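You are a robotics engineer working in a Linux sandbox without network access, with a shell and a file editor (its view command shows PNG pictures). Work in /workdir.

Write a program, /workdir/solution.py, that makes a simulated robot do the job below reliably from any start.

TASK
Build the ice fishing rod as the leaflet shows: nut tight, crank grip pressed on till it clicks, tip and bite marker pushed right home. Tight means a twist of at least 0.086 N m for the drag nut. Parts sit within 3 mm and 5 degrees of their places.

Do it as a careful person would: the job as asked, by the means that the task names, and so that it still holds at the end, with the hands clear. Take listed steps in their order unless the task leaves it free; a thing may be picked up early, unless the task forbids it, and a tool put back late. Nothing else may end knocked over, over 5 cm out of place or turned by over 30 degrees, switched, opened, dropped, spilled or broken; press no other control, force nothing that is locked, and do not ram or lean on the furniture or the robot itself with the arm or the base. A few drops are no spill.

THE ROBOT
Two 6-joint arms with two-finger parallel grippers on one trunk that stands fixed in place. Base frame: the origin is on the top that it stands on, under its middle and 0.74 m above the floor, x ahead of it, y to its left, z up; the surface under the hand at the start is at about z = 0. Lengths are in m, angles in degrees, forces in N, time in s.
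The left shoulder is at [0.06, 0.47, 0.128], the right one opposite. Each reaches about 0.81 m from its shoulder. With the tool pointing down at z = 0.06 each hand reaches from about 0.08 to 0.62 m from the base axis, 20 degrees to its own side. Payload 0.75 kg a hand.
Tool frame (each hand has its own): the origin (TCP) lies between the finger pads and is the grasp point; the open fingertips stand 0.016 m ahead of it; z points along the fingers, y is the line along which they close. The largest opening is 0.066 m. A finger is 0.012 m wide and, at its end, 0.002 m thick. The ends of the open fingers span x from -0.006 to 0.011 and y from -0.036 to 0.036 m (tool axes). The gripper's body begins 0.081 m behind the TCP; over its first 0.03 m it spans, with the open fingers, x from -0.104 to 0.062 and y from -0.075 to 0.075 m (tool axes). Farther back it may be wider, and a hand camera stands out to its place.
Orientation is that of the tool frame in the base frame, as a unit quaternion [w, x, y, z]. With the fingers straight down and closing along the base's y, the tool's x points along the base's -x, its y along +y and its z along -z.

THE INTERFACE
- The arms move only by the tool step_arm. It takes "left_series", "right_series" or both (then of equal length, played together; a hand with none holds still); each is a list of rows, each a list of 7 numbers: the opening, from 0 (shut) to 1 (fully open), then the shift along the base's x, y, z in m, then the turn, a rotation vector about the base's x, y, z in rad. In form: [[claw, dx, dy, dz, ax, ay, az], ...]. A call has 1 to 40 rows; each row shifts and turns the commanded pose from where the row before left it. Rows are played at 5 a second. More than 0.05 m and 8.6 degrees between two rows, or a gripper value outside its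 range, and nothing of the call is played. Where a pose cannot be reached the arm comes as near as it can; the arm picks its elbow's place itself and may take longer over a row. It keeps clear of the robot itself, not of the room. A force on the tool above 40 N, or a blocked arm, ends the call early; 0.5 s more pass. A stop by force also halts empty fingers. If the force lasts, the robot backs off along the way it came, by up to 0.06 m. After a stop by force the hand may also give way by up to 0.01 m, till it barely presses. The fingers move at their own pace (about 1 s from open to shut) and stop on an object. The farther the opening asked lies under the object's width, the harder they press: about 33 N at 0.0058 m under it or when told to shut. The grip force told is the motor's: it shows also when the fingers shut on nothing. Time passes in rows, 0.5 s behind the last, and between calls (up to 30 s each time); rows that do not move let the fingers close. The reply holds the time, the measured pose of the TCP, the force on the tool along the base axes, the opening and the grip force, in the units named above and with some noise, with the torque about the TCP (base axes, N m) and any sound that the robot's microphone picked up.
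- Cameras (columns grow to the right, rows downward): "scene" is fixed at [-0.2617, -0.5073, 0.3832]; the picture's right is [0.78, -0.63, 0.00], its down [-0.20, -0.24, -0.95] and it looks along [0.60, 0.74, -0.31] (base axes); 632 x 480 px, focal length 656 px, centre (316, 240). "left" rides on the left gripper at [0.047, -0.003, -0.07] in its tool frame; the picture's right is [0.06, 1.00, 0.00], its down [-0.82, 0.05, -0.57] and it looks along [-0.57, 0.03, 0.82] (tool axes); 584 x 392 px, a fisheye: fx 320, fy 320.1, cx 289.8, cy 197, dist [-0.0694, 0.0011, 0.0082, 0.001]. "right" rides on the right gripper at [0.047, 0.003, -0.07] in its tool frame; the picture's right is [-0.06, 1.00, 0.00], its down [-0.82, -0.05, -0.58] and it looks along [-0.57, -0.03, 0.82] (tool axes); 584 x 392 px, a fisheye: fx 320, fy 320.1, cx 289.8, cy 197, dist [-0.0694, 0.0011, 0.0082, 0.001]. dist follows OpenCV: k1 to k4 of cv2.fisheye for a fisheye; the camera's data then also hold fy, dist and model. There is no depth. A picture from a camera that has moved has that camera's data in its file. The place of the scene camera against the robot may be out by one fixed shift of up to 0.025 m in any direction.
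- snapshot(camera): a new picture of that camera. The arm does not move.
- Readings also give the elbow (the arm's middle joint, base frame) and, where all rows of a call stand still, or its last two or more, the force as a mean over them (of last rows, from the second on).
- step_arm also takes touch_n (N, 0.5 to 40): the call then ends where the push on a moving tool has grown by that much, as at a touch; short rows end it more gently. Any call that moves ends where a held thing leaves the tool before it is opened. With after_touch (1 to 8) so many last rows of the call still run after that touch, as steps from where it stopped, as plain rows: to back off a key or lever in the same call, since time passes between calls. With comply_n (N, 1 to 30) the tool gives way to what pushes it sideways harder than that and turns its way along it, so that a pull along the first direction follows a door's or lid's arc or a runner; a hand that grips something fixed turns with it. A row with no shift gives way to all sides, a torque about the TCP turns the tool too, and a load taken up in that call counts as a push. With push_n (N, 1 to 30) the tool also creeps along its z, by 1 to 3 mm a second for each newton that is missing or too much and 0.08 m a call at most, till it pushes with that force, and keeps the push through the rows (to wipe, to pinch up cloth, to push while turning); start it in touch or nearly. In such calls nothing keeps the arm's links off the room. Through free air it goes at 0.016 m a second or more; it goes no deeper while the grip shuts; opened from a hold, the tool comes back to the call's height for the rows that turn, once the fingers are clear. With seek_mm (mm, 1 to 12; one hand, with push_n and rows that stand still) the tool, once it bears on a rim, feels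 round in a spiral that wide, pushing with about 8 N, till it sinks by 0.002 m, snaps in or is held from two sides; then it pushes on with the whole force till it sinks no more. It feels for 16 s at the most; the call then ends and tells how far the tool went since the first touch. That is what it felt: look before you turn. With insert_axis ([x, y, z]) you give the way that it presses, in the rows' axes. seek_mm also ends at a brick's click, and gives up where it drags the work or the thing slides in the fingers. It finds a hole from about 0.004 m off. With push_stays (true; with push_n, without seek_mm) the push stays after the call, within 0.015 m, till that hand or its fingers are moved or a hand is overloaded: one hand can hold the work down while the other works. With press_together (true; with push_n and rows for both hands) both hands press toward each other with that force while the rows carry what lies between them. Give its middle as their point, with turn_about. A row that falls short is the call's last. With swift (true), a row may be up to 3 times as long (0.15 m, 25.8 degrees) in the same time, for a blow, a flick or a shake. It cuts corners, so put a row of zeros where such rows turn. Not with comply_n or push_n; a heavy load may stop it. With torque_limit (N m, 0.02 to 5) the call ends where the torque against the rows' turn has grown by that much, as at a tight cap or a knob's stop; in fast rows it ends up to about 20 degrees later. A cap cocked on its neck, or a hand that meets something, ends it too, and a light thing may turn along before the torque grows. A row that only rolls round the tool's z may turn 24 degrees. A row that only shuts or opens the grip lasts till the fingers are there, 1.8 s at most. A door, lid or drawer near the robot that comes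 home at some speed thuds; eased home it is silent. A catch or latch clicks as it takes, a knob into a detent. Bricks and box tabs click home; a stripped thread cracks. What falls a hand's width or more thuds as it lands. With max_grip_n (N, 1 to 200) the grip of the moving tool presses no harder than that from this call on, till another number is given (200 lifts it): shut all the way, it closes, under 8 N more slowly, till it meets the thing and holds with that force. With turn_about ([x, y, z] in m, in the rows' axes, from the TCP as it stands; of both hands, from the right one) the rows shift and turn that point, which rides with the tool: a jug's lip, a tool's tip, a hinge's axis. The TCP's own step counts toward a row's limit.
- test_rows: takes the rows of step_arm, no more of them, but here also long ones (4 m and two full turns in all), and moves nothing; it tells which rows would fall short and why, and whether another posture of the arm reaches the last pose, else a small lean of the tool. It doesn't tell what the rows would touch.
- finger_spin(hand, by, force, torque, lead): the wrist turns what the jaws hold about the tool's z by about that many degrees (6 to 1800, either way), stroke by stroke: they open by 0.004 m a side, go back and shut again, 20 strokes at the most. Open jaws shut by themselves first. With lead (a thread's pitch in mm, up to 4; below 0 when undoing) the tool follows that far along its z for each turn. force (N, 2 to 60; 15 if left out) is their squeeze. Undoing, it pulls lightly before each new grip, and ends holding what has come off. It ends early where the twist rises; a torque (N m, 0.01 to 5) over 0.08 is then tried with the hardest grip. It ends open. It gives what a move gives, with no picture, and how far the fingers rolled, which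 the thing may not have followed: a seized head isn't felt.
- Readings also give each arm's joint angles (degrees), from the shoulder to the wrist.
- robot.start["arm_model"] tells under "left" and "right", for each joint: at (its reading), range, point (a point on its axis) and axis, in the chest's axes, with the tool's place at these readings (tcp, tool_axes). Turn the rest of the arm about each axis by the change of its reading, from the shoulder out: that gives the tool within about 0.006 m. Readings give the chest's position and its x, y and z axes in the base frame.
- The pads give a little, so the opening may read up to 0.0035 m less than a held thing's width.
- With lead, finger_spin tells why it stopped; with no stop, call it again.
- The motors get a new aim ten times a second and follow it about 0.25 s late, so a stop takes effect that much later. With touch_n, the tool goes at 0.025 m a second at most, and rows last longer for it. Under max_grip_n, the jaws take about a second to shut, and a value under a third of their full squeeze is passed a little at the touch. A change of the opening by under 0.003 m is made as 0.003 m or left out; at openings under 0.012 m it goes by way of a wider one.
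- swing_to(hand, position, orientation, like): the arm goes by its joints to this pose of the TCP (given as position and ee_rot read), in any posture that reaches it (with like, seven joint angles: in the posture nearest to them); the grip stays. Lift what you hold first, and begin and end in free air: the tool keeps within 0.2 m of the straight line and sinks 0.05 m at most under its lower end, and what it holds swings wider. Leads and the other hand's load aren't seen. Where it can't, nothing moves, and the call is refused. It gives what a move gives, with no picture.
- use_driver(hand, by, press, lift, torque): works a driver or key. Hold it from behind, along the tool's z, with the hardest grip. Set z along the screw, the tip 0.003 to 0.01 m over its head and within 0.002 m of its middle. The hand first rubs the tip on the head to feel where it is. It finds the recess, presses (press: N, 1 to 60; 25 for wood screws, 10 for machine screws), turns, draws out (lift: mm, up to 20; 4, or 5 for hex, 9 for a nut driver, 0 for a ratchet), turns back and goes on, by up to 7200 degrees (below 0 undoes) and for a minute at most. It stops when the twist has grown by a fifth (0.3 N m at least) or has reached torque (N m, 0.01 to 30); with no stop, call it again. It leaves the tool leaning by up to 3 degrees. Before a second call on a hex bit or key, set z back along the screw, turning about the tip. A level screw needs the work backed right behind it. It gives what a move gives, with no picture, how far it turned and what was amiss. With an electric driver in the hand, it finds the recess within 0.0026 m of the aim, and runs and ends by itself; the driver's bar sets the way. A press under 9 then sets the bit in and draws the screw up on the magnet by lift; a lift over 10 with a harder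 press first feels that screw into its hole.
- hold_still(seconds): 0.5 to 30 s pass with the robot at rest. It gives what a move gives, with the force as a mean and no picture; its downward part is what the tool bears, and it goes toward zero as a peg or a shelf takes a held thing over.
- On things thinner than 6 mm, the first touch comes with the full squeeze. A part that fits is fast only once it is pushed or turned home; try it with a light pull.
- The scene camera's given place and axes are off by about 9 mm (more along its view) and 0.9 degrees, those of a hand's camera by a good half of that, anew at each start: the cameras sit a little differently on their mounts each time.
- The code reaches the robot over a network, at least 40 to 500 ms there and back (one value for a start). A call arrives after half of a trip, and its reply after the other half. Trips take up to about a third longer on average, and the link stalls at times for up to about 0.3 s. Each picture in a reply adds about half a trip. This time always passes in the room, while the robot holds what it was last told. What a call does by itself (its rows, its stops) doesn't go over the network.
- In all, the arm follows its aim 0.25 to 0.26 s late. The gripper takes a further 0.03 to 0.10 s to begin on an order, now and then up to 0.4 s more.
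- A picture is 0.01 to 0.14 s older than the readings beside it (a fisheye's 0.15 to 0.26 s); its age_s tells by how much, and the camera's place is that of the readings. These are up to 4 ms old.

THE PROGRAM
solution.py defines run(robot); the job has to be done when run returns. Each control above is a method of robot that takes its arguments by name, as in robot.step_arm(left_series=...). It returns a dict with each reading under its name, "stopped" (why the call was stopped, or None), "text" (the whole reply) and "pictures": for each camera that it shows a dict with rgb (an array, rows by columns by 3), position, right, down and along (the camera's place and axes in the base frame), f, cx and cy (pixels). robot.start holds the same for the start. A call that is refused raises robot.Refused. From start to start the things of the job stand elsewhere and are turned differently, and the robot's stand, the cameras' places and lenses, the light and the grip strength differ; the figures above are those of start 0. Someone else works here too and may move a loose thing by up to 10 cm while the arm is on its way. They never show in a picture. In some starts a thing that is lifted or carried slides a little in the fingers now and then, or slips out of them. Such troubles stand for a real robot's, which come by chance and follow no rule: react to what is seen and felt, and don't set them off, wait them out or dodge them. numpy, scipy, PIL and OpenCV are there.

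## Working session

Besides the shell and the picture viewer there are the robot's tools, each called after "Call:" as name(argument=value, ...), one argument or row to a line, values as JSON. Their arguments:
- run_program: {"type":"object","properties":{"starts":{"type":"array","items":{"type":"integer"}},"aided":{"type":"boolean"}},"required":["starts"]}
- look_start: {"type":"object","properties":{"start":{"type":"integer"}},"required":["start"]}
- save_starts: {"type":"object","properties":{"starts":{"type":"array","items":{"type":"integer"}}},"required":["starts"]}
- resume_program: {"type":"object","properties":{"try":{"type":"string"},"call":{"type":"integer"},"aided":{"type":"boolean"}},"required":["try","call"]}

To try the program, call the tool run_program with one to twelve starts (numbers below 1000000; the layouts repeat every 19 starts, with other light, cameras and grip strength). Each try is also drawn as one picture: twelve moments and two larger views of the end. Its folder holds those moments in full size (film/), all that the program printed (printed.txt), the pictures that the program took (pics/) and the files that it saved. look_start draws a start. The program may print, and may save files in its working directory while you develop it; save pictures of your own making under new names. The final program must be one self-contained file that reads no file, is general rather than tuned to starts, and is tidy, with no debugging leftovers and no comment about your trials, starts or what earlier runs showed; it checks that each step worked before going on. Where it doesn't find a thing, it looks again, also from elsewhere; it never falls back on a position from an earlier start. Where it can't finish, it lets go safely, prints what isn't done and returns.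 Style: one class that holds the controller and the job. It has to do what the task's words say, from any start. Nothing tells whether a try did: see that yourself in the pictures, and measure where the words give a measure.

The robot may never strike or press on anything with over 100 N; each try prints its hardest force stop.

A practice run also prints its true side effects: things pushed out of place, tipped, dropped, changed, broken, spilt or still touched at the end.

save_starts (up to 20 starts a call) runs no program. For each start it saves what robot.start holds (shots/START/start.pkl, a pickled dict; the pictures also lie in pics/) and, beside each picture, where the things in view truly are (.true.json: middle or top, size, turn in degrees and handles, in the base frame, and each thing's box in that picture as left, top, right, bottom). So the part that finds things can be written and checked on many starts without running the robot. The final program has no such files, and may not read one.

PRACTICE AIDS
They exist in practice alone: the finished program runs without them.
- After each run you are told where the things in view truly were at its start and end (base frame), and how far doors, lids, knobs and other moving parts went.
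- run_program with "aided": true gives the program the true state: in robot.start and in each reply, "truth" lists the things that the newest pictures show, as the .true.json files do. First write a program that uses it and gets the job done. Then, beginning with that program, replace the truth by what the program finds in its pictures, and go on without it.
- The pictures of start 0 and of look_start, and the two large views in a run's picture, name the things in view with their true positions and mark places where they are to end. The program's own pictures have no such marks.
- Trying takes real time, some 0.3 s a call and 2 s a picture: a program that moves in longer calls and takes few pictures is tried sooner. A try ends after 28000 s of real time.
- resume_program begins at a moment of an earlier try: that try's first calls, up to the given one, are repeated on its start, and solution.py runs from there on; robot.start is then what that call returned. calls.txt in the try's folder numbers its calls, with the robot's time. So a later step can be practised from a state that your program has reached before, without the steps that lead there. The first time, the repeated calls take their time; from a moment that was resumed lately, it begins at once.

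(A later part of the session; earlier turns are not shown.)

```bash
cd /workdir && ls && wc -l src/*.py && cat mk.sh res.sh && cat src/ctl.py
```

```text
__pycache__
an1.py
an2.py
ba.py
ba_finger.py
col.py
col2.py
cover.py
cr.py
crop.py
dev.py
devv.py
ed.py
err.py
err2.py
exp
fl.py
hole.py
hole2.py
kin0.py
ld.py
lg.sh
lib0.py
m2.py
mk.sh
mont.py
mst.py
mst2.py
mv.py
nuty.py
pics
pin.py
res.sh
rp.py
runs
seam.py
sh.py
sh2.py
shots
shp.py
shp2.py
sm.sh
solution.py
src
src_ctx5
src_ctx6
src_ctx7
src_ctx8
srch.py
start0
stats.py
t1.py
t2.py
t_det.py
t_in.py
tab.py
trk.py
trk2.py
tum.py
wdir.py
   116 src/arm0.py
   419 src/ctl.py
   140 src/eng.py
    40 src/fing.py
   122 src/fit.py
    71 src/geo.py
   778 src/job.py
    58 src/kin.py
    13 src/pal.py
   248 src/parts.py
    87 src/wrap.py
  2092 total
#!/bin/bash
# mk.sh [experiment file]: builds solution.py
cd /workdir
cat src/geo.py src/eng.py src/pal.py src/fit.py src/fing.py src/kin.py src/parts.py src/ctl.py src/job.py > solution.py
if [ -n "$1" ]; then cat src/wrap.py "$1" >> solution.py; fi
python -m py_compile solution.py && wc -l solution.py
#!/bin/bash
# res.sh RUN step step.. : resume build
r=$1; shift; (cat exp/res.py; echo "RUNS='$r'; STEPS='$*'.split()") > /tmp/res_exp.py; ./mk.sh /tmp/res_exp.py


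# ---------------------------------------------------------------- the controller and the job

TRAVEL_HEIGHT, CARRY_HEIGHT, TOO_TIGHT, ATTEMPTS = 0.1, 0.075, -8 * MM, 6
FINGER_END, PAD_MIDDLE = 16 * MM, 3 * MM
NUT_HOME, STROKE = 26.4 * MM, 310 * DEG
LANE = np.array([(x, y, 0.014) for x in np.arange(0.09, 0.34, 0.01) for y in (-0.012, 0.012)])
SWEEP = lathe(None, [(60, 40), (105, 80), (125, 112), (400, 112)], sides=24)


class Mishap(Exception):
    """A step went wrong; the message says how."""


class RodBuilder:
    """Builds the rod with both arms, guided by the hands' cameras.

    One Kalman filter holds the errors of the joints' readings and the places of the loose parts. A part's frame is
    relative to its carrier: the table (None), the hand that holds it, or the handle on which it is mounted.
    """

    def __init__(self, robot):
        self.robot, self.parts, self.view, self.clicked = robot, make_parts(), None, False
        self.handle, self.place_limit, self.vain_searches = self.parts['handle'], -np.inf, 0
        self.left, self.right = self.arms = [self.make_arm(name, 12 * k) for k, name in enumerate(('left', 'right'))]
        for number, part in enumerate(self.parts.values()):
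            part.slot = np.arange(6) + 24 + 6 * number
        self.errors = np.zeros(24)
        self.doubt = np.diag(np.r_[ZERO_SPREAD, SAG_SPREAD, ZERO_SPREAD, SAG_SPREAD, np.ones(6 * len(self.parts))] ** 2)
        self.read(robot.start)
        for arm in self.arms:
            self.rebase(arm)

    def make_arm(self, name, slot):
        start = self.robot.start
        shoulder = np.add(start['chest position'], start['arm_model'][name]['point'][1])
        return Record(name=name, shoulder=shoulder, zero=np.arange(6) + slot, sag=np.arange(6) + slot + 6, told=None,
                      drag=np.zeros(6), grip=OPENING, mount=None, holds=None, carrier=None, parked=False)

    # ------------------------------------------------------------ moving

    def read(self, reply):
        """Take in the readings of a reply."""
        self.reply = reply
        self.clicked |= 'snap' in reply.get('heard', '') or 'click' in reply.get('heard', '')
        for arm in self.arms:
            rotation = Rotation.from_quat(np.roll(reply[arm.name + '_ee_rot'], -1)).as_matrix()
            told = backward(arm.shoulder, pose(rotation, reply[arm.name + '_position']))
            kept = 1.0 if arm.told is None else np.exp(-np.abs(told - arm.told).max() / (60 * DEG))
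            self.errors[arm.sag] *= kept
            self.doubt[arm.sag] *= kept
            self.doubt[:, arm.sag] *= kept
            self.doubt[arm.sag, arm.sag] += (1 - kept ** 2) * SAG_SPREAD ** 2
            arm.told, arm.width = told, reply[arm.name + '_width']
        self.locate_arms()

    def locate_arms(self):
        for arm in self.arms:
            arm.joints = arm.told + self.errors[arm.zero] + self.errors[arm.sag]
            arm.frame = forward(arm.shoulder, arm.joints)
        if self.view:
            self.view.pose = self.view.arm.frame @ self.view.arm.mount

    def rebase(self, arm):
        """Count the commanded pose from the measured one, as the robot does after a stop."""
        arm.aim, arm.lead = forward(arm.shoulder, arm.told), np.zeros(6)
        arm.lead_doubt = np.tile(np.diag([0.4 * DEG, 0.1 * DEG]) ** 2, (6, 1, 1))

    def command(self, aims, **options):
        """Play rows through the commanded poses, a list for each arm's name. Tell whether they ran to their end."""
        arms, rows = [arm for arm in self.arms if arm.name in aims], {name: [] for name in aims}
        for goals in zip(*(aims[arm.name] for arm in arms)):
            steps = np.array([difference(goal, arm.aim, np.zeros(3)) for arm, goal in zip(arms, goals)])
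            count = int(np.max(np.linalg.norm(steps.reshape(-1, 2, 3), axis=2) / (0.048, 8.4 * DEG))) + 1
            for arm, goal, step in zip(arms, goals, steps):
                rows[arm.name] += [[float(arm.grip / OPENING), *(step / count).tolist()]] * count
                arm.aim = goal
        self.view = None
        for first in range(0, len(rows[arms[0].name]), 40):
            self.read(self.robot.step_arm(**{name + '_series': rows[name][first:first + 40] for name in rows}, **options))
            if self.reply['stopped'] or 'out of reach' in self.reply['text']:
                for arm in arms:
                    self.rebase(arm)
                return False
        for arm in arms:
            arm.lead = backward(arm.shoulder, arm.aim) - arm.told
        return True

    def follow(self, arm, path, free=True):
        """Go through joint angles, each joint aimed ahead by its friction."""
        aims, start, last, lead, way = [], arm.told, arm.told, arm.lead, np.zeros(6)
        for joints in np.array(path) - (arm.joints - arm.told):
            moving = np.abs(joints - last) > np.where(np.sign(joints - last) == np.sign(lead), 0.02 * DEG, LEAST_RETURN)
            way, last = np.where(moving, np.sign(joints - last), way), np.where(moving, joints, last)
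            lead = np.where(way != 0, way * (friction(joints) + arm.drag), lead)
            aims.append(forward(arm.shoulder, joints + lead))
        if self.command({arm.name: aims}):
            self.mend_aim(arm, way * (free and not self.bears(arm)), np.abs(arm.told - start))
        elif self.reply['stopped'] or np.abs(arm.told - last).max() > 5 * DEG:
            raise Mishap(self.reply['stopped'] or f'the {arm.name} hand cannot reach where it is to go')

    def mend_aim(self, arm, way, travel):
        """Learn from the joints that moved freely how their friction and the commanded pose have drifted."""
        arm.lead_doubt += np.diag([0.012 * travel[:3].max() + 0.03 * DEG, 0.002 * travel[:3].max()]) ** 2
        excess = arm.lead - way * (friction(arm.told) + arm.drag)
        for joint in np.flatnonzero(way):
            slope, doubt = np.array([1, way[joint]]), arm.lead_doubt[joint]
            gain = doubt @ slope / (slope @ doubt @ slope + (0.07 * DEG + 0.005 * travel[joint]) ** 2)
            arm.lead[joint] -= gain[0] * excess[joint]
            arm.drag[joint] += gain[1] * excess[joint]
            arm.lead_doubt[joint] = doubt - np.outer(gain, slope @ doubt)
        arm.aim = forward(arm.shoulder, arm.told + arm.lead)

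    def bears(self, arm):
        """Whether the hand presses down on something."""
        return self.reply[arm.name + '_force'][2] > 13

    def move(self, arm, goal, within=None, step=0.02, free=True):
        """Go straight to a tool pose, and creep on till it is reached within that much sideways."""
        arm.parked = False
        self.follow(arm, straight(arm.shoulder, arm.frame, goal, step), free)
        for leeway in np.linspace(1, 3, 12 if within else 0):
            miss = difference(goal, arm.frame, np.zeros(3))
            axis = self.where(arm.holds)[:3, 2] if arm.holds else UP
            askew = np.linalg.norm(miss[3:]) > leeway * 0.6 * DEG
            if max(np.linalg.norm(np.cross(miss[:3], axis)), abs(miss[:3] @ axis) / 2) < leeway * within and not askew:
                break
            if self.bears(arm):
                goal = offset(z=0.5 * MM - miss[2]) @ goal
                miss[2] = 0.5 * MM
            slopes = jacobian(arm.shoulder, arm.joints, arm.frame[:3, 3])
            nudge = np.linalg.solve(slopes, miss) if askew else np.r_[np.linalg.solve(slopes[:3, :3], miss[:3]), 0, 0, 0]
            self.follow(arm, [arm.joints + nudge], free)

    def advance(self, arm, goal, way, step=2.5 * MM):
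        """Creep along a line to a tool pose. Return how much of the way is left where the tool is held up."""
        stalls, left = 0, (goal - arm.frame)[:3, 3] @ way
        while left > 0.6 * MM and stalls < 2:
            self.move(arm, offset(*(-way * max(left - step, -0.5 * MM))) @ goal)
            before, left = left, (goal - arm.frame)[:3, 3] @ way
            stalls = stalls + 1 if before - left < 0.35 * step else 0
        return left

    def centre(self, arm):
        """Aim each joint at the middle of its friction, so that the arm stays put."""
        self.command({arm.name: [forward(arm.shoulder, arm.told)]})

    def roll(self, arm, angle, step=8 * DEG, **options):
        """Turn the wrist alone to that angle. Tell whether it got there."""
        turns = np.linspace(0, angle - arm.joints[5], int(abs(angle - arm.joints[5]) / step) + 2)[1:]
        return self.command({arm.name: [arm.aim @ pose(rot_z(by)) for by in turns]}, **options)

    def pushing(self, arm, told, force):
        """The commanded pose that makes an arm with those joint readings push with about that force."""
        torques = force @ jacobian(arm.shoulder, arm.joints, arm.frame[:3, 3])[:3]
        return {arm.name: [forward(arm.shoulder, told + torques / STIFFNESS)]}

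    def jaws(self, arm, width, force=200):
        arm.grip = float(np.clip(width, 0, OPENING))
        self.command({arm.name: [arm.aim]}, max_grip_n=force)

    def other(self, arm):
        return self.right if arm is self.left else self.left

    def travel(self, arm, goal):
        """Go to a tool pose, with the other arm out of the way unless it holds something."""
        if not self.other(arm).holds:
            self.park(self.other(arm))
        self.fly(arm, goal)

    def park(self, arm):
        if not arm.parked:
            self.fly(arm, pointing((0.25, np.sign(arm.shoulder[1]) * 0.42, 0.24), np.pi))
            arm.parked = True

    def fly(self, arm, goal):
        """Go to a tool pose over the things on the table, turning the hand where it has room."""
        ends = [self.raised(arm, frame) for frame in (arm.frame, goal)]
        between = (ends[0][:3, 3] + ends[1][:3, 3]) / 2
        routes = [[]] + [[pose(end[:3, :3], (x, y, max(between[2], height))) for end in ends]
                         for height in (0.12, 0.2) for x, y in ((0.26, between[1]), (0.3, arm.shoulder[1] * 0.35))]
        shape, pieces, best = self.shape_of(arm), self.obstacles(arm), None
        for route in routes:
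            stops = [ends[0], *route, ends[1]]
            path = [joints for leg in zip(stops, stops[1:]) for joints in straight(arm.shoulder, *leg, 0.04)]
            gap = min(self.room(forward(arm.shoulder, joints), shape, pieces) + min(slack(joints), 0) for joints in path)
            if best is None or gap > best[0] + 2 * MM:
                best = gap, path
            if gap > 2 * MM:
                break
        arm.parked = False
        self.follow(arm, straight(arm.shoulder, arm.frame, ends[0], 0.02) + best[1])
        if not np.allclose(goal, ends[1]):
            self.move(arm, goal)

    def raised(self, arm, frame):
        """The pose at the height for travel, drawn toward the shoulder where it would be out of reach."""
        height = CARRY_HEIGHT if arm.holds and not arm.holds.lying else TRAVEL_HEIGHT
        frame = offset(z=max(height - frame[2, 3], 0)) @ frame
        for _ in range(10):
            if backward(arm.shoulder, frame)[2] < JOINT_LOW[2]:
                frame = offset(*(5 * MM * unit(arm.shoulder - frame[:3, 3]) * (1, 1, 0))) @ frame
        return frame

    # ------------------------------------------------------------ room to move

    def where(self, thing):
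        return thing.frame if thing.carrier is None else self.where(thing.carrier) @ thing.frame

    def known(self, thing):
        return thing is None or thing.frame is not None and self.known(thing.carrier)

    def rides_on(self, thing, carrier):
        return thing is not None and (thing is carrier or self.rides_on(thing.carrier, carrier))

    def pieces(self, *left_out):
        """The solids of all known parts but these and what they carry, with their frames."""
        return [(piece, self.where(part)) for part in self.parts.values() for piece in part.solids
                if self.known(part) and not any(self.rides_on(part, out) for out in left_out)]

    def fixtures(self):
        """The robot's feet, and the stands on which the washers and the tip were laid out."""
        found = [(POST, np.eye(4))] + [(FOOT, offset(*arm.shoulder[:2])) for arm in self.arms]
        cork, brass, tip = (self.parts[name].home for name in ('cork', 'brass', 'tip'))
        if cork is not None and brass is not None:
            found.append((BOARD, pose(rot_z(heading((brass - cork)[:3, 3])), cork[:3, 3] * (1, 1, 0))))
        if tip is not None:
            found.append((TIP_REST, pose(rot_z(heading(tip[:3, 2])), tip[:3, 3] * (1, 1, 0))))
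        return found

    def obstacles(self, arm, *left_out):
        other = self.other(arm)
        hand = [(piece, other.frame) for piece in hand_shape(other.width).solids] if other.holds else []
        return self.pieces(arm, *left_out) + self.fixtures() + hand

    def shape_of(self, arm, width=None):
        return hand_shape(arm.width if width is None else width, carry(arm.holds.frame, arm.holds.skin) if arm.holds else NO_LOAD)

    def room(self, tool, shape, pieces):
        """The room to spare at a tool pose: to things, to the table, and to the leaflet that leans behind the parts."""
        points = carry(tool, shape.points)
        laid_out = [carry(part.home, part.middle)[0] for name, part in self.parts.items()
                    if part.home is not None and name in ('cork', 'brass', 'tip')]
        back = max([carry(tool, (0, 0, FINGER_END))[0], *laid_out]) + 0.035
        behind = np.where(points[:, 2] < 0.28, back + 0.33 * points[:, 2] - points[:, 0], 1)
        gap = min((points[:, 2] - shape.margins + 2 * MM).min(), (behind - shape.margins).min(), 0.03)
        return distance_to(pieces, points, shape.margins, gap) if gap > TOO_TIGHT else gap

    def ease(self, arm, tool, shape, pieces, rise=0.04):
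        """What speaks against a tool pose that is approached from above; None where it cannot be taken."""
        joints = backward(arm.shoulder, tool)
        spare = min(slack(joints), slack(backward(arm.shoulder, offset(z=rise) @ tool)))
        if spare < 0:
            return None
        gap = self.room(tool, shape, pieces)
        if gap <= TOO_TIGHT:
            return None
        strain = max(0, 1 - spare / (20 * DEG)) + max(0, 2.5 - joints[2] / (20 * DEG)) + 0.1 * abs(joints[5])
        return strain + max(0, 1 - gap / (3 * MM)) + 8 * max(0, -gap / (3 * MM))

    # ------------------------------------------------------------ seeing

    def look(self, arm):
        """Take a picture with a hand's camera."""
        self.read(self.robot.hold_still(seconds=0.5))
        picture = self.robot.snapshot(camera=arm.name)['pictures'][arm.name]
        if arm.mount is None:
            arm.mount = self.find_mount(arm, picture)
        self.view = view = make_view(picture, arm.frame @ arm.mount)
        view.arm = arm
        mask_fingers(view, arm.width, arm.frame)
        return view

    def find_mount(self, arm, picture):
        """Where the camera truly sits on the hand, from the open fingers in its picture."""
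        axes = Rotation.from_matrix(np.array([picture[name] for name in ('right', 'down', 'along')]).T).as_matrix()
        given = inverse(forward(arm.shoulder, arm.told)) @ pose(axes, picture['position'])
        view, fingers = make_view(picture, given), Record(solids=finger_solids(arm.width, 'black'), middle=given[:3, 3])
        fits = [fit(view, fingers, offset(*(along * given[:3, 2])), np.eye(4), firm(7 * MM, 0.4 * DEG, 0.4 * DEG),
                    reaches=(35, 25, 12, 6, 3, 2, 2)) for along in (-0.012, 0, 0.012)]
        return inverse(max(fits, key=lambda found: found.score).frame) @ given

    def link(self, part):
        """How the filter's errors show in a sighting of a part, and how such a sighting scatters."""
        arm, middle = self.view.arm, carry(self.where(part), part.middle)
        slopes, thing = np.zeros((6, len(self.doubt))), part
        while thing is not None and thing is not arm:
            lever = np.eye(6)
            lever[:3, 3:] = np.cross(middle - carry(self.where(thing), thing.middle), np.eye(3))
            axes = np.eye(3) if thing.carrier is None else self.where(thing.carrier)[:3, :3]
            slopes[:, thing.slot] = lever @ np.kron(np.eye(2), axes)
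            thing = thing.carrier
        if thing is None:
            slopes[:, arm.zero] = slopes[:, arm.sag] = -jacobian(arm.shoulder, arm.joints, middle)
        sight = middle - self.view.pose[:3, 3]
        distance = np.linalg.norm(sight)
        depth = distance * (0.002 + 0.1 * MM / np.sqrt(part.area / np.pi) + 0.02 * distance)
        return slopes, np.linalg.inv(firm(0.002 * distance, (2.5 if part.lying else 0.8) * DEG, 0.8 * DEG, unit(sight), depth))

    def learn(self, part, found):
        """Correct the filter by a fit; a part that is far from where it was expected is taken to have moved."""
        for anew in (part.frame is None, True):
            if anew and part.carrier is None:
                self.set_down(part, found.frame, 0.05, 1.0)
            elif anew:
                self.loosen(part, *(((4, 0.3, 4), (3, 15, 3)) if part.carrier is self.view.arm else ((5, 5, 5), (10, 10, 10))))
            slopes, scatter = self.link(part)
            spread = slopes @ self.doubt @ slopes.T + scatter
            weigh = np.linalg.inv(np.eye(6) + found.information @ spread)
            pull = weigh @ (found.information @ difference(found.frame, self.where(part), part.middle) + found.pull)
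            found.surprise = pull @ spread @ pull
            if anew or found.surprise < 25:
                break
        step = self.doubt @ slopes.T @ pull
        self.doubt -= self.doubt @ slopes.T @ weigh @ found.information @ slopes @ self.doubt
        self.doubt = (self.doubt + self.doubt.T) / 2
        self.errors += step[:24]
        for other in self.parts.values():
            if other.frame is not None:
                other.frame = change(other.frame, step[other.slot], carry(other.frame, other.middle))
                other.home = other.home if other.touched else other.frame
        self.locate_arms()

    def attach(self, part, carrier, frame, shifts, turns):
        """Take a part to be on a carrier at that frame, within shifts (mm) and turns (degrees) in the carrier's axes."""
        part.carrier, part.frame = carrier, frame if carrier is None else inverse(self.where(carrier)) @ frame
        self.doubt[part.slot] = 0
        self.doubt[:, part.slot] = 0
        self.doubt[part.slot, part.slot] = np.r_[np.multiply(shifts, MM), np.multiply(turns, DEG)] ** 2

    def set_down(self, part, frame, shift, spin):
        """Take a part to rest about there, not known better than by that shift and spin."""
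        if part.fallen and tumbled(part, frame):
            rise, tilt = 5, 8
        else:
            levels = part.levels if part.touched else part.levels[:part.laid_out]
            frame = resting(part, np.r_[carry(frame, part.middle)[:2], levels.mean()], yaw_of(part, frame))
            rise, tilt = 0.4 + 0.7 * np.ptp(levels) / MM, part.tilt
        self.attach(part, None, frame, (shift / MM, shift / MM, rise), (tilt, tilt, spin / DEG))

    def loosen(self, part, shifts, turns):
        """Allow for a part's having been nudged."""
        self.doubt[part.slot, part.slot] += np.r_[np.multiply(shifts, MM), np.multiply(turns, DEG)] ** 2

    def hiders(self, part, frame):
        """The solids of other parts that stand high enough to hide a part at that frame."""
        foot = foot_of(part, frame)
        return [(piece, place) for piece, place in self.pieces()
                if not any(piece is own for own in part.solids) and carry(place, piece.points)[:, 2].max() > foot + 2 * MM]

    def track(self, part):
        """Find a part near where it is expected in the last picture. Tell whether it was there."""
        view, expected = self.view, self.where(part)
        others = self.hiders(part, expected)
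        slopes, scatter = self.link(part)
        spread = slopes @ self.doubt @ slopes.T + scatter + np.diag([1.5 * MM] * 3 + [1 * DEG] * 3) ** 2
        distance = np.linalg.norm(carry(expected, part.middle) - view.pose[:3, 3])
        span = np.clip(3 * np.sqrt(spread[0, 0] + spread[1, 1]) / distance * view.focal[0], 12, 45)
        found = fit_near(view, part, expected, 2 * spread, span, others, view.arm.frame[:3, 1] if part.carrier is view.arm else None)
        if found.score < (0.5 if part.carrier is None else 0.4):
            return False
        self.learn(part, found)
        if part.colour == 'white' and part.carrier is None and wrong_way_round(view, part):
            part.frame = part.frame @ END_FOR_END
        return True

    def search(self, part, least=0.0):
        """Find a loose part anywhere in the last picture. Tell whether it was found."""
        fits = [fit_resting(self.view, part, guess) for guess in blob_guesses(self.view, part)]
        fits = [found for found in fits if found.merit > max(part.least, least) and not self.taken(part, found.frame)]
        if fits:
            found = max(fits, key=lambda found: found.merit)
            part.frame, part.merit = None, found.merit
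            self.learn(part, found)
            self.track(part)
        return bool(fits)

    def taken(self, part, frame):
        """Whether a place cannot be this part's: off the work area, inside another part, or twice found empty."""
        middle = carry(frame, part.middle)
        inside = distance_to(self.pieces(part), middle[None]) < -4 * MM * part.touched
        empty = sum(np.linalg.norm(middle - spot) < 0.015 for spot in part.missed) > 1
        return inside or empty or not (-0.05 < middle[0] < 0.65 and abs(middle[1]) < 0.62)

    def overlook(self, arm, tool):
        """Take a picture from high up, with the other arm and empty fingers out of the way."""
        self.park(self.other(arm))
        self.fly(arm, tool)
        if not arm.holds and arm.grip < OPENING:
            self.jaws(arm, OPENING)
        self.look(arm)

    def survey(self, wanted):
        """Look over the table from above till these parts are found; after a vain search, from other angles."""
        aside = pose(rot_z((0, 25, -25)[self.vain_searches % 3] * DEG))
        for x, y, yaw, lean in SURVEY_POSES:
            self.overlook(self.left if y > 0 else self.right, pointing((x, y, 0.22), yaw * DEG, lean * DEG) @ aside)
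            for part in self.parts.values():
                if part.carrier is None and not (part.frame is not None and self.track(part)):
                    self.search(part, 0.0 if part.frame is None else part.merit + 0.05)
            if all(part.frame is not None for part in wanted):
                return
        self.vain_searches += 1
        for part in wanted:
            part.missed = []
        raise Mishap('not found: ' + ', '.join(part.title for part in wanted if part.frame is None))

    def find(self, arm, part):
        """Look at a part that is expected below the hand; else look for it from higher up, then from elsewhere."""
        self.look(arm)
        if self.track(part) or self.search(part):
            return
        part.missed.append(carry(part.frame, part.middle))
        self.overlook(arm, self.raised(arm, offset(z=0.22 - arm.frame[2, 3]) @ arm.frame))
        if not self.search(part):
            part.frame = None
            self.survey([part])
        part.missed = [spot for spot in part.missed if part is not self.handle]
```

```bash
cd /workdir && sed -n 1,400p src/job.py
```

```text
    # ------------------------------------------------------------ picking up

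    def lies_flat(self, part):
        """Whether a part is a washer that is off its peg, or may be."""
        return len(part.levels) == 3 and (part.touched or carry(part.frame, part.middle)[2] < part.levels[:2].mean())

    def grasps(self, part):
        """Tool poses that would grip a loose part, each with what speaks against it, the plainest first."""
        found, frame, spot, yaws = [], part.frame, part.grip_spot, SPINS
        depth = FINGER_END - spot[2] if self.lies_flat(part) else part.grip_depth
        sides = (0, 10, -10, 20, -20, 30, -30) if part.lying else (0,)
        if part is self.handle or part is self.parts['crank']:
            yaws = yaw_of(part, frame) + np.array([0, np.pi])
        elif part.lying:
            yaws = [yaw_of(part, frame)]
        for yaw in yaws:
            for lean in (0, 8, -8, 16, -16, 24, -24) if part is not self.parts['nut'] else (0,):
                for side in sides:
                    tool = pointing(carry(frame, spot), yaw, lean * DEG, side * DEG) @ offset(-part.grip_aside, 0, -depth)
                    found.append((abs(lean) / 12 + abs(side) / 25 + part.lying * abs(yaw - yaws[0]) / 4, tool))
        return sorted(found, key=lambda entry: entry[0])

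    def plan_grasp(self, part, arms, grasps, suits=lambda arm, hold: 0):
        """The best arm and tool pose among the grasps; suits tells what speaks against a hold, or None."""
        best, shape = None, hand_shape(min(part.width + 14 * MM, OPENING))
        for arm in arms:
            pieces = self.obstacles(arm, part)
            for cost, tool in grasps:
                if best and cost > best[0]:
                    break
                strain = self.ease(arm, tool, shape, pieces)
                if strain is not None:
                    cost += strain + 0.15 * np.linalg.norm(turn_vector(tool[:3, :3] @ arm.frame[:3, :3].T)) + 0.3 * arm.parked
                    later = suits(arm, inverse(tool) @ part.frame) if not best or cost < best[0] else None
                    if later is not None and (not best or cost + later < best[0]):
                        best = cost + later, arm, tool
        if best is None:
            raise Mishap(f'no grasp for the {part.title} is within reach')
        return best[1:]

    def strayed(self, part, frame, limit):
        """Whether a part has turned out to be elsewhere than at that frame, or to point another way."""
        miss = difference(part.frame, frame, part.middle)
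        return np.linalg.norm(miss[:3]) > limit or np.linalg.norm(miss[3:]) > 25 * DEG

    def approach(self, part, plan):
        """Bring open fingers round a part, by a plan that gives an arm and a tool pose. Return the arm."""
        if part.frame is None:
            self.survey([part])
        for _ in range(6):
            arm, tool = plan()
            above = tool @ offset(z=-0.05) if tool[2, 2] < -0.8 else pointing(tool[:3, 3], heading(tool[:3, 0]))
            self.travel(arm, self.raised(arm, above))
            hold = inverse(tool) @ part.frame
            self.find(arm, part)
            if self.view.arm is not arm or self.strayed(part, tool @ hold, 0.025):
                continue
            again, tool = plan()
            if again is not arm:
                continue
            hold = inverse(tool) @ part.frame
            arm.grip = min(part.width + 14 * MM, OPENING)
            (self.move if tool[:3, 0] @ arm.frame[:3, 0] > 0.8 else self.travel)(arm, tool @ offset(z=-0.035))
            self.look(arm)
            if not self.track(part) or self.strayed(part, tool @ hold, 0.015):
                continue
            tool = part.frame @ inverse(hold)
            self.move(arm, tool @ offset(z=-part.grip_above), within=MM)
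            self.look(arm)
            self.track(part)
            if self.strayed(part, tool @ hold, 0.006):
                continue
            tool = part.frame @ inverse(hold)
            if self.lies_flat(part):
                self.move(arm, offset(z=2 * MM) @ tool, within=0.6 * MM)
                self.advance(arm, offset(z=-2 * MM) @ tool, -UP, 1.5 * MM)
            else:
                self.move(arm, tool, within=0.6 * MM, step=0.006)
            return arm
        raise Mishap(f'the {part.title} did not stay where it was seen')

    def has(self, arm, part):
        """Whether the shut fingers stand as far apart as that part would keep them."""
        return -6 * MM < arm.width - part.width < 3 * MM

    def grip(self, arm, part):
        self.jaws(arm, 0)
        part.touched, part.missed = True, []
        if not self.has(arm, part):
            raise Mishap(f'the fingers did not close on the {part.title}')
        arm.holds, part.hitches = part, 0
        self.attach(part, arm, self.where(part), (1, 0.4, 1), (1.5, 3, 2))
        part.frame[1, 3] -= carry(part.frame, part.grip_spot)[1]

    def pick(self, part, plan):
        """Pick a loose part up, unless a hand has it already, and see how it lies in the hand. Return the arm."""
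        if part.carrier is not None:
            return part.carrier
        arm = self.approach(part, plan)
        self.grip(arm, part)
        self.move(arm, offset(z=0.03) @ arm.frame, step=0.008)
        if not self.has(arm, part):
            raise Mishap(f'the {part.title} has slipped out')
        self.look(arm)
        self.track(part)
        return arm

    def put_down(self, arm, place):
        """Lay the held part down at that frame."""
        part, tool = arm.holds, place @ inverse(arm.holds.frame)
        tool = offset(z=max(-carry(tool, (0, 0, FINGER_END))[2], 0)) @ tool
        self.travel(arm, offset(z=0.03) @ tool)
        self.move(arm, offset(z=-0.7 * MM) @ tool, step=0.006, free=False)
        self.set_down(part, self.where(part), 4 * MM, 4 * DEG)
        self.let_go(arm, rise=0.05)
        self.find(arm, part)

    def free_spots(self, arm, part):
        """Spots on the table within an arm's easy reach, each with the room round it."""
        pieces, side = self.obstacles(arm, part), np.sign(arm.shoulder[1])
        spots = [np.array([x, side * y + 0.03 * (1 - side), part.levels.min()])
                 for x in (0.13, 0.18, 0.23, 0.28) for y in (0.08, 0.14, 0.2, 0.26, 0.32)]
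        return [(spot, gap) for spot in spots for gap in [distance_to(pieces, spot[None], limit=0.06)] if gap > 0.03]

    def plan_place(self, arm, part, rotation, *holds):
        """The best free place for a part, turned like that but for its yaw, that the hand can reach in all these holds.

        Return the cost and the frame, or None.
        """
        pieces, options = self.obstacles(arm, part), []
        shapes = [hand_shape(min(part.width + 8 * MM, OPENING), carry(hold, part.skin)) for hold in holds]
        for spot, gap in self.free_spots(arm, part):
            for yaw in SPINS[::2]:
                place = pose(rot_z(yaw) @ rotation)
                place = offset(*(spot - carry(place, part.middle))[:2], -foot_of(part, place)) @ place
                strains = [self.ease(arm, offset(z=2 * MM) @ place @ inverse(hold), shape, pieces) for hold, shape in zip(holds, shapes)]
                if None not in strains:
                    options.append((np.mean(strains) + (0.06 - gap) / 0.02, place))
        return min(options, key=lambda entry: entry[0], default=None)

    def put_aside(self, arm):
        """Lay the held part down wherever there is room for it."""
        part = arm.holds
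        best = self.plan_place(arm, part, resting(part, UP, 0)[:3, :3], part.frame)
        if best is None:
            raise Mishap(f'there is no room to lay the {part.title} down')
        self.put_down(arm, best[1])

    def let_go(self, arm, room=8 * MM, rise=0.03):
        """Open the fingers and draw them back."""
        self.jaws(arm, arm.width + room)
        arm.holds = None
        self.move(arm, arm.frame @ offset(z=-rise), step=0.01)

    # ------------------------------------------------------------ the handle's place

    def rate_place(self, frame, things, fixtures, least_gap=0.008):
        """What speaks against a frame of the handle: both hands are to reach it, and the whole rod needs room."""
        (x, y), yaw = frame[:2, 3], yaw_of(self.handle, frame)
        reach = max(np.hypot(*((x, y) - arm.shoulder[:2])) for arm in self.arms)
        gap = min(distance_to(things, carry(frame, self.handle.skin[::3]), limit=0.025), distance_to(fixtures, carry(frame, LANE)))
        cost = np.hypot(x - 0.22, y) / 0.05 + max(reach - 0.53, 0) / 0.01 + abs(wrap(yaw + 90 * DEG)) / (25 * DEG) - gap / 0.006
        return cost if gap > least_gap else cost + 20

    def lay_out_handle(self, handle):
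        """Put the handle where the rod can be built, unless it lies about as well already."""
        if handle.frame is None:
            self.survey([handle])
        fixtures = self.fixtures()
        things = self.pieces(handle) + fixtures
        if handle.carrier is None and self.rate_place(handle.frame, things, fixtures, 0) < self.place_limit:
            return
        places = [pose(rot_z(yaw * DEG), (x, y, 0)) for x in np.arange(0.18, 0.31, 0.015)
                  for y in np.arange(-0.06, 0.1, 0.015) for yaw in range(-110, -69, 10)]
        cost, place = min(((self.rate_place(frame, things, fixtures), frame) for frame in places), key=lambda entry: entry[0])
        shape = hand_shape(handle.width + 8 * MM)

        def suits(arm, hold):
            return self.ease(arm, place @ inverse(hold), shape, self.obstacles(arm, handle))

        if handle.carrier or self.rate_place(handle.frame, things, fixtures) > cost + 0.7:
            self.put_down(self.pick(handle, lambda: self.plan_grasp(handle, self.arms, self.grasps(handle), suits)), place)
        self.place_limit = cost + 3

    # ------------------------------------------------------------ fitting a part

    def plan_spin(self, arm, hold, target, width, spins=SPINS):
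        """The best turn about its own axis for a held part to reach a target: the cost and the tool pose, or None."""
        shape, pieces, best = hand_shape(width), self.obstacles(arm, arm.holds), None
        for spin in spins:
            tool = target @ pose(rot_z(spin)) @ inverse(hold)
            strain = self.ease(arm, tool, shape, pieces) if tool[2, 2] < -0.5 else None
            if strain is not None and (best is None or strain + 3 * (1 + tool[2, 2]) < best[0]):
                best = strain + 3 * (1 + tool[2, 2]), tool
        return best

    def place_of(self, part):
        return self.where(part.base) @ part.seat

    def plan_fetch(self, part, grasps, arms):
        """The best arm and grasp that let a part reach its place."""
        def suits(arm, hold):
            best = self.plan_spin(arm, hold, self.place_of(part), part.width + 6 * MM, SPINS[::2])
            return best and best[0]

        return self.plan_grasp(part, arms, grasps(part), suits)

    def fetch(self, part, grasps, arms):
        return self.pick(part, lambda: self.plan_fetch(part, grasps, arms))

    def before_mouth(self, arm, back):
        """The tool pose that holds a part so far before its mouth."""
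        part = arm.holds
        best = self.plan_spin(arm, part.frame, self.place_of(part), part.width + 6 * MM)
        if best is None:
            raise Mishap(f'the {part.title} cannot be brought to its place as it is held')
        return offset(*((part.depth + back) * self.place_of(part)[:3, 2])) @ best[1]

    def tool_for(self, arm, target):
        """The tool pose that brings the held part's end and axis to the target, with the least turn."""
        held = self.where(arm.holds)
        return pose(swing(held[:3, 2], target[:3, 2]) @ held[:3, :3], target[:3, 3]) @ inverse(arm.holds.frame)

    def mouth_of(self, part, lift):
        """The frame of a part's mouth. The thin tip's height is taken from the table, on which the rod lies level."""
        mouth = self.where(part.base) @ part.mouth
        return offset(z=ROD_AXIS[2, 3] + lift - mouth[2, 3]) @ mouth if part.base.lying else mouth

    def line_up(self, arm, lift):
        """Bring the held part to just before its mouth, by sight of both."""
        part, base = arm.holds, arm.holds.base
        for _ in range(4):
            self.look(arm)
            if not (self.has(arm, part) and self.track(part)):
                raise Mishap(f'the {part.title} is not seen in the hand')
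            if not any([self.track(thing) for thing in (base.carrier, base) if thing is not None]):
                raise Mishap(f'the {base.title} is not where it was')
            goal = self.tool_for(arm, self.mouth_of(part, lift) @ offset(z=3 * MM))
            miss = np.linalg.norm(difference(goal, arm.frame, part.frame[:3, 3])[:3])
            self.move(arm, goal, 0.5 * MM, step=0.01)
            if miss < 3 * MM:
                return

    def shake(self, arm, way, size):
        """Rub to and fro across the way in, keeping the push."""
        across = unit(np.cross(way, arm.frame[:3, 3] - arm.shoulder))
        for side in (across, np.cross(way, across)):
            shifts = [offset(*(side * size * share)) for share in (0.5, 1, 0.5, 0, -0.5, -1, -0.5, 0)]
            self.follow(arm, [backward(arm.shoulder, shift @ arm.frame) for shift in shifts], free=False)

    def enter(self, arm, short, lift):
        """Try to bring the held part to that much short of its seat. Tell whether it has gone in.

        Where it catches it is rubbed about, but not on the springy tip, which would only follow.
        """
        part = arm.holds
        self.line_up(arm, lift)
        mouth = self.mouth_of(part, lift)
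        goal, way = self.tool_for(arm, mouth @ offset(z=short - part.depth)), -mouth[:3, 2]
        try:
            for size in (0,) if part.base.lying else (0, 2 * MM, 2.5 * MM, 3 * MM):
                if size:
                    self.shake(arm, way, size)
                left = self.advance(arm, goal, way)
                print('   feed', part.title, 'left', round(left / MM, 1), 'at', (inverse(mouth) @ self.where(part))[:3, 3] / MM, self.reply[arm.name + '_force'])
                if left < part.spare:
                    return True
        except Mishap:
            if 'left the tool' in self.reply['text']:
                raise
        return False

    def feed(self, arm, short=0.0, finish=lambda part: True):
        """Feed the held part in at its mouth and finish the joint; where that fails, draw it back and try again."""
        part = arm.holds
        for lift in (0, -1.5, 1.5, 0, -3, 3) if part.base.lying else (0, 0, 0):
            if self.enter(arm, short, lift * MM) and finish(part):
                return
            self.back_out(arm)
        raise Mishap(f'the {part.title} does not go on')

    def back_out(self, arm):
        """Draw the held part back along its axis till it is clear of its mouth."""
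        mouth = self.where(arm.holds.base) @ arm.holds.mouth
        inside = (mouth - self.where(arm.holds))[:3, 3] @ mouth[:3, 2]
        self.move(arm, offset(*(mouth[:3, 2] * (inside + 8 * MM))) @ arm.frame, step=0.005, free=False)
        self.loosen(self.handle, (2, 2, 0), (0, 0, 2))
        self.loosen(arm.holds, (1, 0, 1), (0, 3, 0))

    def leave_on(self, arm):
        """Let go of the held part at its seat."""
        part = arm.holds
        spin = rot_z(heading((inverse(self.place_of(part)) @ self.where(part))[:3, 0]))
        self.let_go(arm, 6 * MM, 0.02)
        self.attach(part, part.base, self.place_of(part) @ pose(spin), (1, 1, 1), (2, 2, 2))
        self.loosen(self.handle, (2, 2, 0), (0, 0, 2))

    def easiest(self, arm, tools, width, *left_out):
        """Those of the tool poses that the arm can take with its fingers that far apart, the easiest first."""
        shape, pieces = self.shape_of(arm, width), self.obstacles(arm, *left_out)
        rated = [(strain + 0.1 * np.linalg.norm(turn_vector(tool[:3, :3] @ arm.frame[:3, :3].T)), tool)
                 for tool in tools for strain in [self.ease(arm, tool, shape, pieces)] if strain is not None]
        if not rated:
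            raise Mishap(f'the {arm.name} hand has no room where it is to go')
        return [tool for _, tool in sorted(rated, key=lambda entry: entry[0])]

    def view_poses(self, arm, spot, height=0.075, slant=0.0):
        """Tool poses from which the camera looks down on a spot at that slant, from different sides."""
        tools, chosen = [pointing((0, 0, height), yaw, slant - 25 * DEG) for yaw in SPINS], []
        eyes = [spot + rot_z(yaw)[:, 0] * np.tan(slant) * (height + 0.06) for yaw in SPINS]
        for tool in self.easiest(arm, [offset(*(eye - (tool @ arm.mount)[:3, 3])[:2]) @ tool for eye, tool in zip(eyes, tools)], OPENING):
            if all(tool[:3, 1] @ other[:3, 1] < 0.3 for other in chosen):
                chosen.append(tool)
        return chosen

    def sight_on_base(self, part):
        """Look in the last picture for a part anywhere between its seat and its mouth. Tell whether it is there."""
        others, fits = self.hiders(part, self.place_of(part)), []
        spread = np.linalg.inv(firm(1.5 * MM, 3 * DEG, 3 * DEG, self.place_of(part)[:3, 2], 3 * MM))
        spin = np.eye(3) if part.carrier is not part.base else rot_z(heading((inverse(part.seat) @ part.frame)[:3, 0]))
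        for share in (0, 0.27, 0.54, 0.8):
            guess = self.place_of(part) @ pose(spin, (0, 0, share * part.depth))
            found = fit_near(self.view, part, guess, spread, 12, others)
            *aside, found.out = (inverse(self.place_of(part)) @ found.frame)[:3, 3]
            if found.score > 0.55 and np.hypot(*aside) < 4 * MM and found.out > -5 * MM:
                fits.append(found)
        if not fits:
            return False
        found = max(fits, key=lambda found: found.score)
        frame, play = (found.frame, 3) if found.out > 2 * MM else (self.place_of(part) @ pose(spin), 1)
        self.attach(part, part.base, frame, np.abs(part.seat[:3, :3]) @ (1.5, 1.5, play), (2, 2, 2))
        return self.track(part)

    def mounted(self, part):
        """Whether a part that has left the hand is on its base; if not, it counts as loose again."""
        if not part.touched or any(part.carrier is arm for arm in self.arms):
            return False
        arm = self.right if part.base.lying or part.seat[0, 3] > 0.03 or self.left.parked else self.left
        arm.grip = OPENING
        for tool in self.view_poses(arm, carry(self.place_of(part), part.middle))[:2]:
            self.travel(arm, tool)
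            self.look(arm)
            if self.track(part.base) and self.sight_on_base(part):
                return True
        if part.carrier is not None:
            self.set_down(part, self.where(part), 0.03, 1.0)
        return False

    # ------------------------------------------------------------ the reel

    def slip_on(self, part):
        """Put a washer, the spool or the nut on the spindle."""
        if not self.mounted(part):
            arm = self.fetch(part, self.grasps, self.arms)
            self.travel(arm, self.before_mouth(arm, 0.02))
            self.loosen(self.handle, (2, 2, 0), (0, 0, 2))
            self.feed(arm, max(FINGER_END - part.frame[2, 3], 0) + 0.5 * MM)
            self.leave_on(arm)
            self.find(arm, self.handle)
            if not self.track(part):
                raise Mishap(f'the {part.title} is not seen on the spindle')
        if part is not self.parts['nut']:
            self.settle(part)

    def settle(self, part):
        """Nudge a part off the spindle's shoulder, where it hangs unless it is centred."""
        handle, arm = self.handle, self.view.arm
        for tries in range(6):
            aside, height = part.frame[:2, 3], part.frame[2, 3]
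            if height < part.seat[2, 3] + 4 * MM and (height < SHOULDER - 6 * MM or np.linalg.norm(aside) < (0.55 + 0.1 * tries) * MM):
                return
            spot = np.append(-unit(aside) * min(tries, 3) * 0.4 * MM, height if height > SHOULDER + 3 * MM else SHOULDER - 0.5 * MM)
            tools = [handle.frame @ pointing(spot, heading(aside) + side * 90 * DEG) for side in (-1, 1)]
            arm.grip = min(part.width + 6 * MM, OPENING)
            hold = inverse(handle.frame) @ self.easiest(arm, [tool @ offset(-PAD_MIDDLE, 0, -FINGER_END) for tool in tools], arm.grip, handle)[0]
            self.move(arm, offset(z=0.02) @ handle.frame @ hold, MM)
            self.find(arm, handle)
            self.move(arm, offset(z=4 * MM) @ handle.frame @ hold, 0.5 * MM)
            self.advance(arm, handle.frame @ hold, -UP)
            self.jaws(arm, 0, 6)
            self.let_go(arm, 6 * MM, 0.02)
            self.loosen(handle, (1, 1, 0), (0, 0, 1))
            self.find(arm, handle)
            if not self.sight_on_base(part):
                raise Mishap(f'the {part.title} is not seen on the spindle')
        raise Mishap(f'the {part.title} does not slide down the spindle')

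    def hold_handle(self):
        """Take the cork in the left hand, leaning away from the spindle so that the right hand has room."""
        handle, arm = self.handle, self.left
        shape, best = hand_shape(44 * MM), None
        pieces = self.obstacles(arm, handle) + [(SWEEP, handle.frame)]
        for turned in (0, np.pi):
            for lean in range(0, 50, 5):
                tool = handle.frame @ pointing((-128 * MM, 0, 13.6 * MM), turned, -lean * DEG * np.cos(turned))
                tool = tool @ offset(-PAD_MIDDLE, 0, -11 * MM)
                strain = self.ease(arm, tool, shape, pieces)
                if strain is not None and (best is None or strain + lean / 90 < best[0]):
                    best = strain + lean / 90, inverse(handle.frame) @ tool
```

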